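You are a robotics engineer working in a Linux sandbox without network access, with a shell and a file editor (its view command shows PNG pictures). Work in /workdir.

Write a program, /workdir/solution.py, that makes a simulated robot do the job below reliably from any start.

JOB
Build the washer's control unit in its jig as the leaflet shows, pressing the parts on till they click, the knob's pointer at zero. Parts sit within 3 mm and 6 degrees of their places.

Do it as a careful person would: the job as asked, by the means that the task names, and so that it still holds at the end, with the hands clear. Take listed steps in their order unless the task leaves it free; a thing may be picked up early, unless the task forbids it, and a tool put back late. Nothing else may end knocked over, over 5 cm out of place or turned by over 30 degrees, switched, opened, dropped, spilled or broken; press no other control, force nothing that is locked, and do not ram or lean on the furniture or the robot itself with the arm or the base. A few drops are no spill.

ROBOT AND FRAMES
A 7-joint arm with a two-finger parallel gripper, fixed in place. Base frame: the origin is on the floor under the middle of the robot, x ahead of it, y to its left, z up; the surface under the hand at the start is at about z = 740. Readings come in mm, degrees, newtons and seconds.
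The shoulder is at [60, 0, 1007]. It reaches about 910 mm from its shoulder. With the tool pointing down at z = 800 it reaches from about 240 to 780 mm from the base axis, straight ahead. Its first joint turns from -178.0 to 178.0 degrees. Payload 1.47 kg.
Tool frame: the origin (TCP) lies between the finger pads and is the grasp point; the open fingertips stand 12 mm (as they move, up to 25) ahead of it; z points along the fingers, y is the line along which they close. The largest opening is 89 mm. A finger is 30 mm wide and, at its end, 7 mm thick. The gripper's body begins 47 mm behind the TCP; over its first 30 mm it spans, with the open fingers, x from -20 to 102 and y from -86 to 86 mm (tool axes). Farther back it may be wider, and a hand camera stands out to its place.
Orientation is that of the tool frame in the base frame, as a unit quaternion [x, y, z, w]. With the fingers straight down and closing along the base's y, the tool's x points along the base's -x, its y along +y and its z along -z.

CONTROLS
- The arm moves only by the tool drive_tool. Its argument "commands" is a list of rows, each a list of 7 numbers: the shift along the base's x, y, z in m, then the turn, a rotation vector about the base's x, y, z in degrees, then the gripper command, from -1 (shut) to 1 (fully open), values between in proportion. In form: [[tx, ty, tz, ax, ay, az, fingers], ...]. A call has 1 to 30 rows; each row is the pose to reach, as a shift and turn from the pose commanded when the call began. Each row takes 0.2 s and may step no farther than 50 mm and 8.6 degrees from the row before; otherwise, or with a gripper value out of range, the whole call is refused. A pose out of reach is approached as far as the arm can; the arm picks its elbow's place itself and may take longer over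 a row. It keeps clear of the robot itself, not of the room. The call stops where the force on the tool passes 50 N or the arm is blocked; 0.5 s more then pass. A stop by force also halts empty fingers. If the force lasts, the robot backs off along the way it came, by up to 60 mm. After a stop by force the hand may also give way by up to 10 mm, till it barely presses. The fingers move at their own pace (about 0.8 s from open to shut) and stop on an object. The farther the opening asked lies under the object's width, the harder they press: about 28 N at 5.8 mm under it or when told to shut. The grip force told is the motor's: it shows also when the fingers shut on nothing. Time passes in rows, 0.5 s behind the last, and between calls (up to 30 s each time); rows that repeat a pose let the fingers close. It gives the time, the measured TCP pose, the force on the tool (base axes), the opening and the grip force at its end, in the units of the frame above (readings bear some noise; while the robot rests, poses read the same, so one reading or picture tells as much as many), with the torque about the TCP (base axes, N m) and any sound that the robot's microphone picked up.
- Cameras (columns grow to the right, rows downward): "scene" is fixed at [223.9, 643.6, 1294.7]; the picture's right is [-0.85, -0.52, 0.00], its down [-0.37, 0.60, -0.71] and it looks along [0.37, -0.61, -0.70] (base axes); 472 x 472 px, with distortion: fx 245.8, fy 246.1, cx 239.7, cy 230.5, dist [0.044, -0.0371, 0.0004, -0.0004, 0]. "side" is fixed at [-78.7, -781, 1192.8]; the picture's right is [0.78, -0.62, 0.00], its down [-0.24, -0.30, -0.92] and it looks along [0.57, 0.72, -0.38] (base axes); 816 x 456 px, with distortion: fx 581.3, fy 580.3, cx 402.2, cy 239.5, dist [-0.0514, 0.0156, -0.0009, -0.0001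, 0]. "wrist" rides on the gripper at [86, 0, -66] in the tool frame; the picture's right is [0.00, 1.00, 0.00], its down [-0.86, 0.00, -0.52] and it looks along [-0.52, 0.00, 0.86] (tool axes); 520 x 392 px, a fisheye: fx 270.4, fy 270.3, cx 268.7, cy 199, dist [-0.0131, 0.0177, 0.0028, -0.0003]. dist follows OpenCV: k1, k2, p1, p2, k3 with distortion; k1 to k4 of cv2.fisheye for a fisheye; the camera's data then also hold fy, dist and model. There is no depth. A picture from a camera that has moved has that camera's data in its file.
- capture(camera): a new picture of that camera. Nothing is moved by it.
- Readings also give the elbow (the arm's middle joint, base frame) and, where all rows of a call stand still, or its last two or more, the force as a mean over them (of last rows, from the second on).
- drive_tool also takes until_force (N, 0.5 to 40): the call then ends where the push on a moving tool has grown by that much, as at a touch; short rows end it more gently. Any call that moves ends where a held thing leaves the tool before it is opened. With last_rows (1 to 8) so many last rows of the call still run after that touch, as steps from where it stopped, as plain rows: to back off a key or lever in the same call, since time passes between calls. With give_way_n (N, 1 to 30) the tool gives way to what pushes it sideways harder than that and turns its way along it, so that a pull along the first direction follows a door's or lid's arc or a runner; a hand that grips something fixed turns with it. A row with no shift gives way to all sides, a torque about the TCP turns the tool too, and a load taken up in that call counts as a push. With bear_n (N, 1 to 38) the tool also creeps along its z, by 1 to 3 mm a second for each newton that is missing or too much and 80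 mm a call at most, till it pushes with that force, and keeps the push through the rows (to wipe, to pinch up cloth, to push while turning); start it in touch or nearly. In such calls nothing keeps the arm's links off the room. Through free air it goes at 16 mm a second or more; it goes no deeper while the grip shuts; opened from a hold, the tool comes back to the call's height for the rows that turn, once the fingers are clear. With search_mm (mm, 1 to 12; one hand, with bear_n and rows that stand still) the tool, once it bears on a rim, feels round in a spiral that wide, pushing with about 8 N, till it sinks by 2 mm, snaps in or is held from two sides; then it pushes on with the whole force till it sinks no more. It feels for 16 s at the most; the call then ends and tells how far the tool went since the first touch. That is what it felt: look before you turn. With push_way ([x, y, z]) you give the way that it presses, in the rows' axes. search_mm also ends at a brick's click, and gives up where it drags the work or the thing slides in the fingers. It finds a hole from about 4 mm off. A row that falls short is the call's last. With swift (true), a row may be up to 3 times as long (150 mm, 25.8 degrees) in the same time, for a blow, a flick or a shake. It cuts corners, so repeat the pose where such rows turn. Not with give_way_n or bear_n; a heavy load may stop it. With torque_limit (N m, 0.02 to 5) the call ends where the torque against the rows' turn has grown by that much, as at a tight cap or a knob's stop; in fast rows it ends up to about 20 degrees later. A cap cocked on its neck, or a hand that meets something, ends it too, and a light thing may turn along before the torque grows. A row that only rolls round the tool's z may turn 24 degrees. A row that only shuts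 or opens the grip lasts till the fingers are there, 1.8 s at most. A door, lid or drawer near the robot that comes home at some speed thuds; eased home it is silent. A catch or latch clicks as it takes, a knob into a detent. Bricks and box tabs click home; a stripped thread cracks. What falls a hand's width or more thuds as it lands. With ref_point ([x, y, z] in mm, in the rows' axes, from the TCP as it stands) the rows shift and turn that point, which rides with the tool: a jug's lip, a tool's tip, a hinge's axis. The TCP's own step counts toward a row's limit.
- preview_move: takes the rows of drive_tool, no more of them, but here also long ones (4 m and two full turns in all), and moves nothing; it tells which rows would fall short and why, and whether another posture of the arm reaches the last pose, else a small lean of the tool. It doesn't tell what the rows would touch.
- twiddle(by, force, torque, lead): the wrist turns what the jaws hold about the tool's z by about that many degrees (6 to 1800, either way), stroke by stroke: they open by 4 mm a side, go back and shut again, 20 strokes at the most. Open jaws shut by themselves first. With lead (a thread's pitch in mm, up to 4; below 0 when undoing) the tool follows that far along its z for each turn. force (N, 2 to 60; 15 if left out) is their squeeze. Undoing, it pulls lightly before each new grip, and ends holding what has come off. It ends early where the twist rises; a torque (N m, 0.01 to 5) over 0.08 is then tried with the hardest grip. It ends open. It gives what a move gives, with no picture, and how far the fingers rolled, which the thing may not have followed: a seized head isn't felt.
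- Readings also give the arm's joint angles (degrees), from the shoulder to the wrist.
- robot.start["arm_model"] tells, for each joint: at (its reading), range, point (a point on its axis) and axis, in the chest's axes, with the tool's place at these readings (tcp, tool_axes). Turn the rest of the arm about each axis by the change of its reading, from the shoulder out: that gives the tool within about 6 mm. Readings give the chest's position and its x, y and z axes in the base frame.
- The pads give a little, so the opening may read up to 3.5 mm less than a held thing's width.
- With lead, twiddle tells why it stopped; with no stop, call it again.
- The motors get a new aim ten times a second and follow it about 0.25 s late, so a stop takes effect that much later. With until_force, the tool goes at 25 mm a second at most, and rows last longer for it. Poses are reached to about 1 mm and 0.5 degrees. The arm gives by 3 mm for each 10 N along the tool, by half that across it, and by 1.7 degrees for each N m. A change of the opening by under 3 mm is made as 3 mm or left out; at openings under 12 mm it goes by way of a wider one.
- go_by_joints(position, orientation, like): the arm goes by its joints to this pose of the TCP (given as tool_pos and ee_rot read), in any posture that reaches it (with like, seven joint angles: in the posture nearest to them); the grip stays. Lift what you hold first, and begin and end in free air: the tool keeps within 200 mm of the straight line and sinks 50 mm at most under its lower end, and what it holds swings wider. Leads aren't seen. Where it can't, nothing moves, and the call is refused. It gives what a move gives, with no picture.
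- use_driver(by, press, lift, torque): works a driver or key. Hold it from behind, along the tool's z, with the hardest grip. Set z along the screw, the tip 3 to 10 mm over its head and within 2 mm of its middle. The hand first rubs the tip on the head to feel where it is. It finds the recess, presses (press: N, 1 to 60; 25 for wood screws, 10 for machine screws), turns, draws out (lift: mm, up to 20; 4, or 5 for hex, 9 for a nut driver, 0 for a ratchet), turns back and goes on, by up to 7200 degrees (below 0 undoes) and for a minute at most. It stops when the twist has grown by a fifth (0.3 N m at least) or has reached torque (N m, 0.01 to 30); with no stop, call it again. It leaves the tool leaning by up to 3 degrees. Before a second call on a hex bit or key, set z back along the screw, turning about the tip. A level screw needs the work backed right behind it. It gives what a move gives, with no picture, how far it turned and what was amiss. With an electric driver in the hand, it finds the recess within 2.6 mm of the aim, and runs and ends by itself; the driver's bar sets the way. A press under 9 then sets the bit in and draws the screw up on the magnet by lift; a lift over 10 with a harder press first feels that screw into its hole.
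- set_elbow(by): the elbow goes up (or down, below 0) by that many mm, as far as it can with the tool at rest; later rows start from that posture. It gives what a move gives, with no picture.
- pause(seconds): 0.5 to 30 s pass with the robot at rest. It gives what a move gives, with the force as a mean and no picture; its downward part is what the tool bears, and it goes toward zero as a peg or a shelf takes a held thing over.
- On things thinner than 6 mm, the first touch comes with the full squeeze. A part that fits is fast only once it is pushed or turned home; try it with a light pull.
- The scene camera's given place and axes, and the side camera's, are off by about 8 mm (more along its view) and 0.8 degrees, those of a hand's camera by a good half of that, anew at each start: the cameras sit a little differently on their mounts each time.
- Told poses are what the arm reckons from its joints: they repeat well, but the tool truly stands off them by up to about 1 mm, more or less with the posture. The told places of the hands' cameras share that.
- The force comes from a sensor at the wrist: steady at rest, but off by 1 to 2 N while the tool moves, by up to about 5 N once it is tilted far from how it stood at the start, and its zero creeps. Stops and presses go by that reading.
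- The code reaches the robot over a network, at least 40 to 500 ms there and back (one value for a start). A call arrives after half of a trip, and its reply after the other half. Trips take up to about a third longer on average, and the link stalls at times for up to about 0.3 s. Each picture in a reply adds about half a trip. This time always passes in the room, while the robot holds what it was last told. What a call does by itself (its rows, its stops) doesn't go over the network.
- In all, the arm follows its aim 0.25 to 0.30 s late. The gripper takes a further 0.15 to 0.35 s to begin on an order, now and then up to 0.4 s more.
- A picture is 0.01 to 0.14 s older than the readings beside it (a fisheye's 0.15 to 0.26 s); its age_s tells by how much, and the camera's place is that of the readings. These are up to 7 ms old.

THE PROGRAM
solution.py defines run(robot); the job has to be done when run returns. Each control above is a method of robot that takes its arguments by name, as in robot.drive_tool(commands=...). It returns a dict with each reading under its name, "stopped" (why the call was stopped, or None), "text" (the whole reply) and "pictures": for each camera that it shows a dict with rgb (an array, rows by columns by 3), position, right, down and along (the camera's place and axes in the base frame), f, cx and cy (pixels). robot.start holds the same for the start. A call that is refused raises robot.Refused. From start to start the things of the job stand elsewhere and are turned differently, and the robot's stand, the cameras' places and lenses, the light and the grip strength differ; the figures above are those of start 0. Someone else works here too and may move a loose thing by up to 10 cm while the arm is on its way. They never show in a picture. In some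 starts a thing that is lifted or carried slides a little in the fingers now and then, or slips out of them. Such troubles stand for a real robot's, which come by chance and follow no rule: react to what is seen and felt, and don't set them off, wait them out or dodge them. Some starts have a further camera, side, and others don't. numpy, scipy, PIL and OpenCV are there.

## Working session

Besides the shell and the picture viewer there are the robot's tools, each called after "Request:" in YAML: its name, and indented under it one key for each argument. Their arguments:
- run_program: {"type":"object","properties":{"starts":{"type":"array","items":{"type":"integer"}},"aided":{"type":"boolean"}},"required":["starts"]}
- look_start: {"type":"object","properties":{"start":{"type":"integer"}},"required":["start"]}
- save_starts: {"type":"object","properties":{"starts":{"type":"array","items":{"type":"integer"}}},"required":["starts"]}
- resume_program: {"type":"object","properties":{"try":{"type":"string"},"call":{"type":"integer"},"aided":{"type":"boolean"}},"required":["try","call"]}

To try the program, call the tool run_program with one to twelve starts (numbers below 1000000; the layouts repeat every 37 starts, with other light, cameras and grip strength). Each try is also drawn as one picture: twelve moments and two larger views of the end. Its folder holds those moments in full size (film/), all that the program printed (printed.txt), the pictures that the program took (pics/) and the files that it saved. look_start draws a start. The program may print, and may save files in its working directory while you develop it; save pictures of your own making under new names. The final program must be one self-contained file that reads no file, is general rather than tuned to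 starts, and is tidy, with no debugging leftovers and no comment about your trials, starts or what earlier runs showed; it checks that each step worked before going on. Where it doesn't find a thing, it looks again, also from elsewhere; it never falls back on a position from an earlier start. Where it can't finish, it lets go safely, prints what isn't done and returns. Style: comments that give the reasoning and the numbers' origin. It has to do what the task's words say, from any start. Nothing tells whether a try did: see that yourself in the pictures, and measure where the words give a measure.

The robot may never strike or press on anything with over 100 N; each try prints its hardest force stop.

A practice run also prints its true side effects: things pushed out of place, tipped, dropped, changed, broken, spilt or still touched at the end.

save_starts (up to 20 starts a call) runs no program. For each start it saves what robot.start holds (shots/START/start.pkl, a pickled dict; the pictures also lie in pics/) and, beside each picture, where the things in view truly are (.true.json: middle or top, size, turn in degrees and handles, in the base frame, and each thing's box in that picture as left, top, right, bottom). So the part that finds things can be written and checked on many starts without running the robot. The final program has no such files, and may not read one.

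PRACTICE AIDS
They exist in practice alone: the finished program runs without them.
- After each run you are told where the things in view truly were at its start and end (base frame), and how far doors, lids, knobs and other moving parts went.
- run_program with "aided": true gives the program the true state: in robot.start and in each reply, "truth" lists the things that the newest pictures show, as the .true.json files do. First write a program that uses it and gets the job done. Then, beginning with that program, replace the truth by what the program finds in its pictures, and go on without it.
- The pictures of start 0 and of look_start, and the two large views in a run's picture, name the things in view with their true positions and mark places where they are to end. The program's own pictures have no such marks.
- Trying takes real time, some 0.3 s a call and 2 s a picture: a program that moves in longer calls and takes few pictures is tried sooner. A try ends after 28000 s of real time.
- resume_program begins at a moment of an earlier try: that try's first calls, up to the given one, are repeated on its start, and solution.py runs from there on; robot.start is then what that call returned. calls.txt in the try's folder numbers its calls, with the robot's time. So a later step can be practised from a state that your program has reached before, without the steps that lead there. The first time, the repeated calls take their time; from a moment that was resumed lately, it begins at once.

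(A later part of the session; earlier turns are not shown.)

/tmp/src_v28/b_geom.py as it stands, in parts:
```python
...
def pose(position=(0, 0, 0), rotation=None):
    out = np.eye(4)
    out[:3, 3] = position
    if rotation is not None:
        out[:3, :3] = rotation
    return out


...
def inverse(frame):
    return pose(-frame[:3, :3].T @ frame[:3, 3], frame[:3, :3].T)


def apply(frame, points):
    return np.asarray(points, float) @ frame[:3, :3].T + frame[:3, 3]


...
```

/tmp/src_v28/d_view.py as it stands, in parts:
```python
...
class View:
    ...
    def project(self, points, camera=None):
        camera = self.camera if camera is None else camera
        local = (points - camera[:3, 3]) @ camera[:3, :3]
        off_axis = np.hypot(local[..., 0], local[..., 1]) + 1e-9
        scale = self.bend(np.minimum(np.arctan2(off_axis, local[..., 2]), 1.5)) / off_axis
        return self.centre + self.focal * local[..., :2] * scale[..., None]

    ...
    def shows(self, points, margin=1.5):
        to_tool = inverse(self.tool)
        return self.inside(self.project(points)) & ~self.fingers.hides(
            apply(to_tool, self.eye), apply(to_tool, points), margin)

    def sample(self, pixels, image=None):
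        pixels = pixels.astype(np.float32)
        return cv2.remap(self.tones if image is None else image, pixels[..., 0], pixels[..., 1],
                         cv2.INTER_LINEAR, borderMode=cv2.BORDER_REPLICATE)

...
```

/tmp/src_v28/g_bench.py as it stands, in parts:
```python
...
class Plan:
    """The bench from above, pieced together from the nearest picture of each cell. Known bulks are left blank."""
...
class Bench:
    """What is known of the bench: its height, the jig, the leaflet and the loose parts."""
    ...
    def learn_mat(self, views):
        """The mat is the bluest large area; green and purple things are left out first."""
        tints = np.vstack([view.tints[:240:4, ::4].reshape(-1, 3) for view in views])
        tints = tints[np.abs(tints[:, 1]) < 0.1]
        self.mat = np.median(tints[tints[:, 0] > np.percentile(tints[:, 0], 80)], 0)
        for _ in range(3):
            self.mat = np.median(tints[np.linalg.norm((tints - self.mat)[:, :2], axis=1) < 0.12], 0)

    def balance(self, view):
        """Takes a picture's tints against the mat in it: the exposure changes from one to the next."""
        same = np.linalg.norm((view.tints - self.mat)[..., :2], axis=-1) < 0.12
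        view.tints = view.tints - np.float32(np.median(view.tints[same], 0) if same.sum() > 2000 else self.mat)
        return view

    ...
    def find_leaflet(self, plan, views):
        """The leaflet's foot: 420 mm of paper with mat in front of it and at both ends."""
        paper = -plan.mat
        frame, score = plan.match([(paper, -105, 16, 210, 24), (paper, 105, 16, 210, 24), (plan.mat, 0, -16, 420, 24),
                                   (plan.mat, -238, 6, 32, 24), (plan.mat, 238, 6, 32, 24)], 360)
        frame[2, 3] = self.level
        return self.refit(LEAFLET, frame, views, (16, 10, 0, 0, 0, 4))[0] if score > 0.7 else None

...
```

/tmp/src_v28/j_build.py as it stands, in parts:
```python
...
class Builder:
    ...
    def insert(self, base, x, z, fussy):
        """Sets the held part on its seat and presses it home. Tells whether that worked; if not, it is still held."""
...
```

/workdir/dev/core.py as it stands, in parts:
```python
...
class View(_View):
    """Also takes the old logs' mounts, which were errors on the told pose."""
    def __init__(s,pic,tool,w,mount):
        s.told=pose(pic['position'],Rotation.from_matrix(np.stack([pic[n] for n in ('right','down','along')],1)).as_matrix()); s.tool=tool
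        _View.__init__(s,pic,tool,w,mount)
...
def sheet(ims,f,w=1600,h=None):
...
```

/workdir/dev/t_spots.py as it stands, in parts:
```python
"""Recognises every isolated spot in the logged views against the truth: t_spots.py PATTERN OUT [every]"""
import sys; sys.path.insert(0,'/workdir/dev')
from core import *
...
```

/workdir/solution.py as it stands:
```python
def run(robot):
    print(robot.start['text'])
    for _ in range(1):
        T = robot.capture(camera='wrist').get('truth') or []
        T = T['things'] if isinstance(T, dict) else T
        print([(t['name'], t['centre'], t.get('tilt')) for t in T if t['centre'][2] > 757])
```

```bash
cd /workdir && cp /tmp/solution_v28_tidy.py solution.py && md5sum solution.py runs/037_start27/solution.py; cat dev/t_leaf2.py | head -30
```

```text
a840bf027428d07519f4b383c8dc110c  solution.py
a840bf027428d07519f4b383c8dc110c  runs/037_start27/solution.py
from core import *
ims=[]
for s in range(9):
    vs=survey(s); b=Bench(740); b.learn_mat(vs); [b.balance(v) for v in vs]
    plan=Plan(vs,(60,0),960,748); lf=b.find_leaflet(plan,vs); jig=b.find_long(JIG,plan,vs).frame
    d=inverse(jig)@lf
    u,w=np.meshgrid(np.arange(-10,220,.28),np.arange(75,15,-.28))
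    P=apply(lf@LEAFLET_LEAN,np.stack([u,0*u,w],-1))
    best=max(vs,key=lambda v:v.shows(P[::20,::20].reshape(-1,3)).mean()-np.linalg.norm(v.eye-P[100,400])/3000)
    im=best.sample(best.project(P),best.rgb)[...,::-1].copy()
    im=(255*(im/max(1,np.percentile(im,95))).clip(0,1)**1.0).astype(np.uint8)
    g=im.astype(np.float32); g/=np.percentile(g.reshape(-1,3),90,axis=0); m=g.mean(2,keepdims=True); im=(255*(m+2.5*(g-m)).clip(0,1)**.7).astype(np.uint8)
    cv2.putText(im,f'{s} {d[:2,3].round()} {yaw_of(d):.0f}',(5,15),0,.5,(0,0,255),1)
    ims.append(im)
sheet(ims,'/workdir/tmp/leaf.png',1660)
```

```bash
cd /workdir && cat > dev/t_leaf3.py <<'E'
"""Rectified leaflets from the pictures of unaided runs."""
import sys; sys.path.insert(0,'/workdir/dev')
from core import *
ims=[]
for run in ['036_start160']+[f'037_start{s}' for s in range(27,37)]:
    F=sorted(glob.glob(f'/workdir/runs/{run}/pics/*_wrist.png'),key=lambda f:int(f.split('/')[-1].split('_')[0]))[1:12]
    vs=[]
    for f in F:
        p=json.load(open(f[:-3]+'json')); p['rgb']=cv2.imread(f)[...,::-1].copy()
        cam=pose(p['position'],Rotation.from_matrix(np.stack([p[n] for n in ('right','down','along')],1)).as_matrix())
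        mount=pose((86,0,-66),Rotation.from_matrix(np.array([[0,1,0],[-.857,0,-.516],[-.516,0,.857]]).T).as_matrix())
        vs.append(View(p,cam@inverse(mount),89,mount))
    b=Bench(740); b.learn_mat(vs); [b.balance(v) for v in vs]
    lf=b.find_leaflet(Plan(vs,(60,0),960,748),vs)
    u,w=np.meshgrid(np.arange(-215,215,.8),np.arange(260,0,-.8))
    P=apply(lf@LEAFLET_LEAN,np.stack([u,0*u,w],-1))
    best=max(vs,key=lambda v:v.shows(P[::20,::20].reshape(-1,3)).mean()-np.linalg.norm(v.eye-P[200,260])/3000)
    g=best.sample(best.project(P),best.rgb)[...,::-1].astype(np.float32); g/=np.percentile(g.reshape(-1,3),90,axis=0); m=g.mean(2,keepdims=True)
    im=(255*(m+2*(g-m)).clip(0,1)**.8).astype(np.uint8)
    cv2.putText(im,run.split('start')[-1],(5,22),0,.8,(0,0,255),2); ims.append(im)
sheet(ims,'/workdir/tmp/leaf.png',1660)
E
timeout 300 python3 dev/t_leaf3.py
```

```text
(no output)
```

View /workdir/tmp/leaf.png

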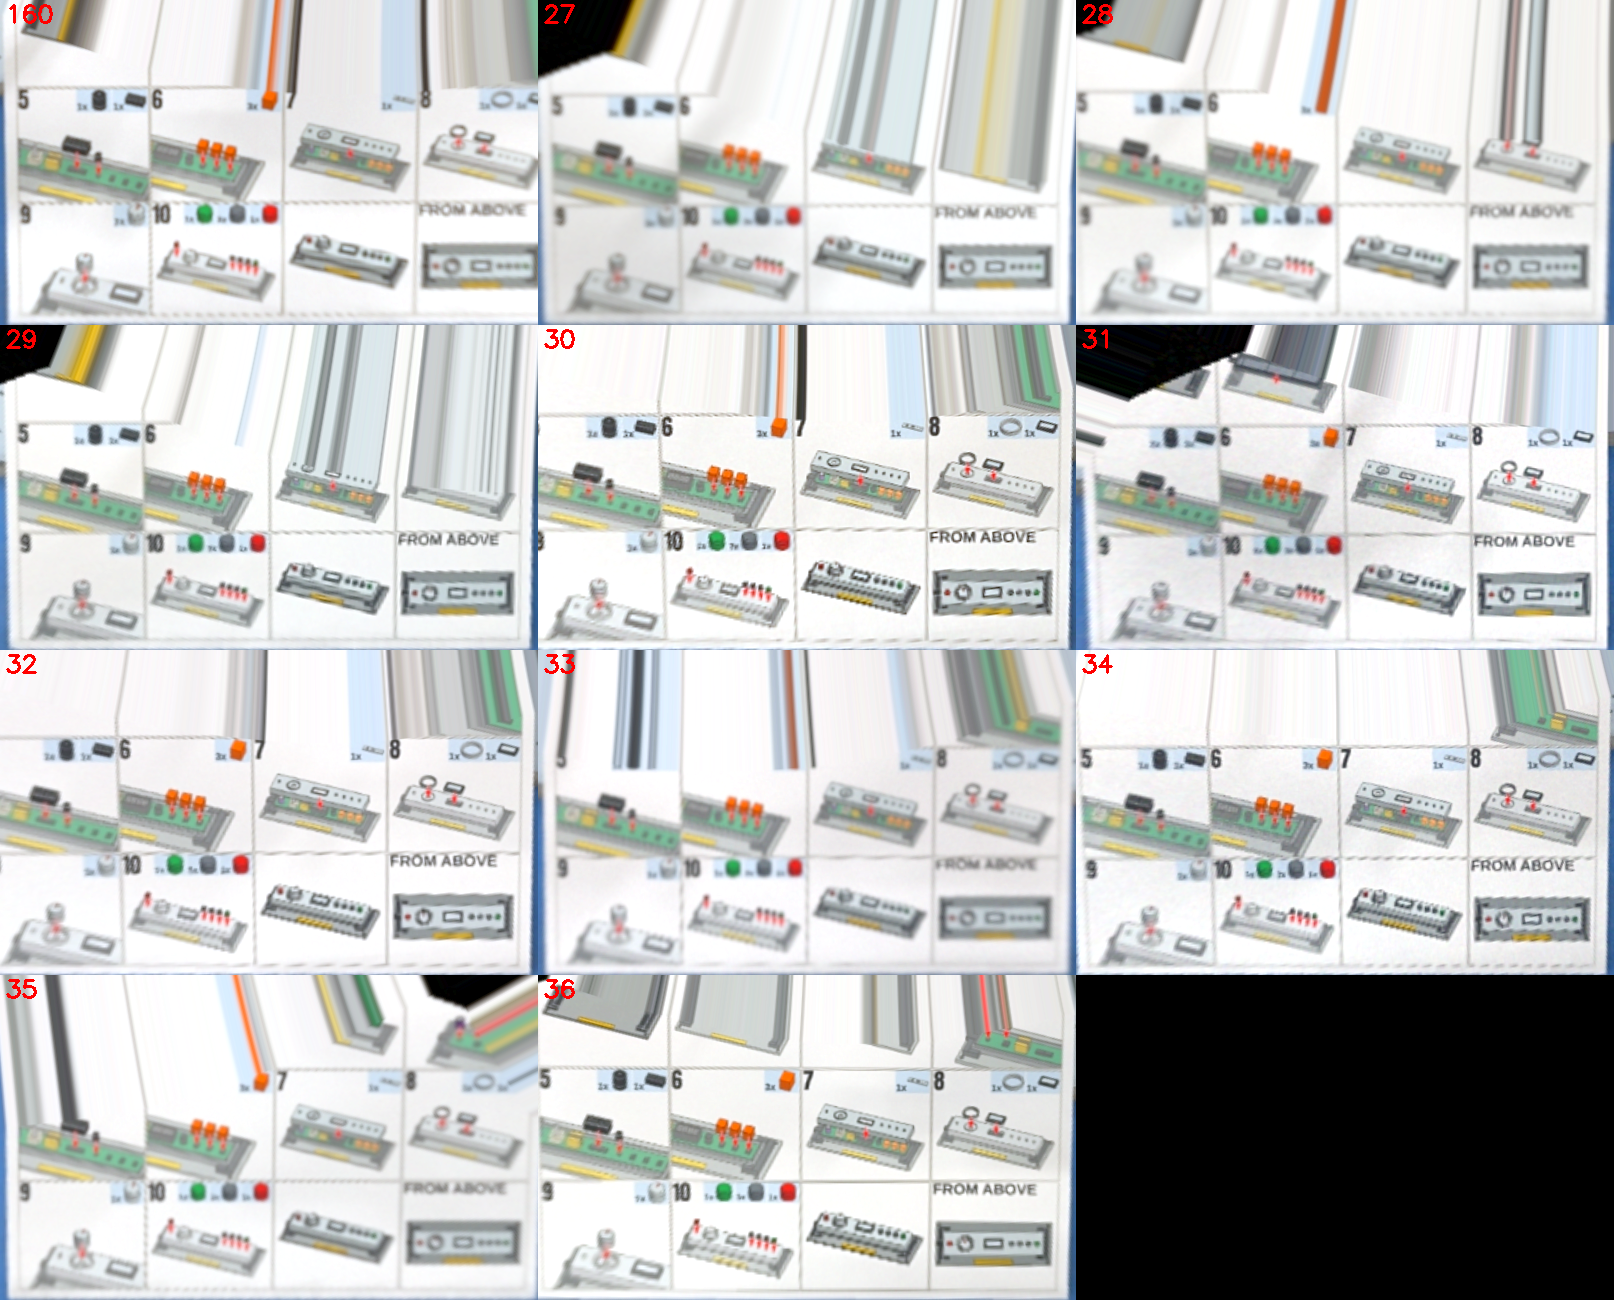

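```bash
cd /workdir && python3 -c "
import cv2; im=cv2.imread('runs/037_start34/film.png'); print(im.shape); k=1300/im.shape[1]; cv2.imwrite('tmp/a.png',cv2.resize(im,None,fx=k,fy=k,interpolation=cv2.INTER_AREA))"; cmp solution.py runs/037_start34/solution.py && echo same as tried
```

```text
(1000, 1280, 3)
same as tried
```

View /workdir/tmp/a.png

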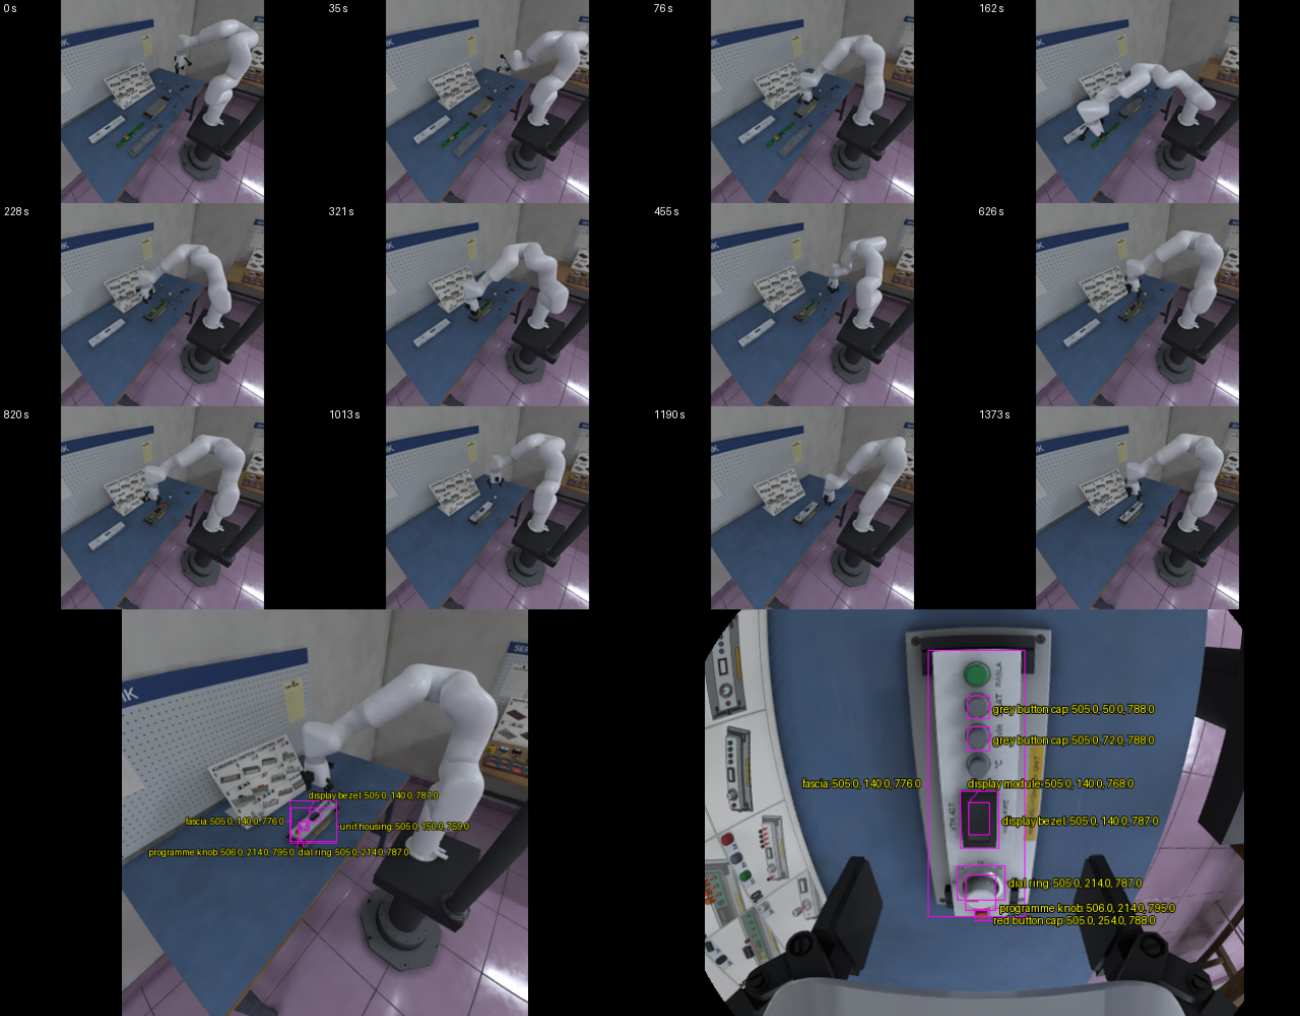

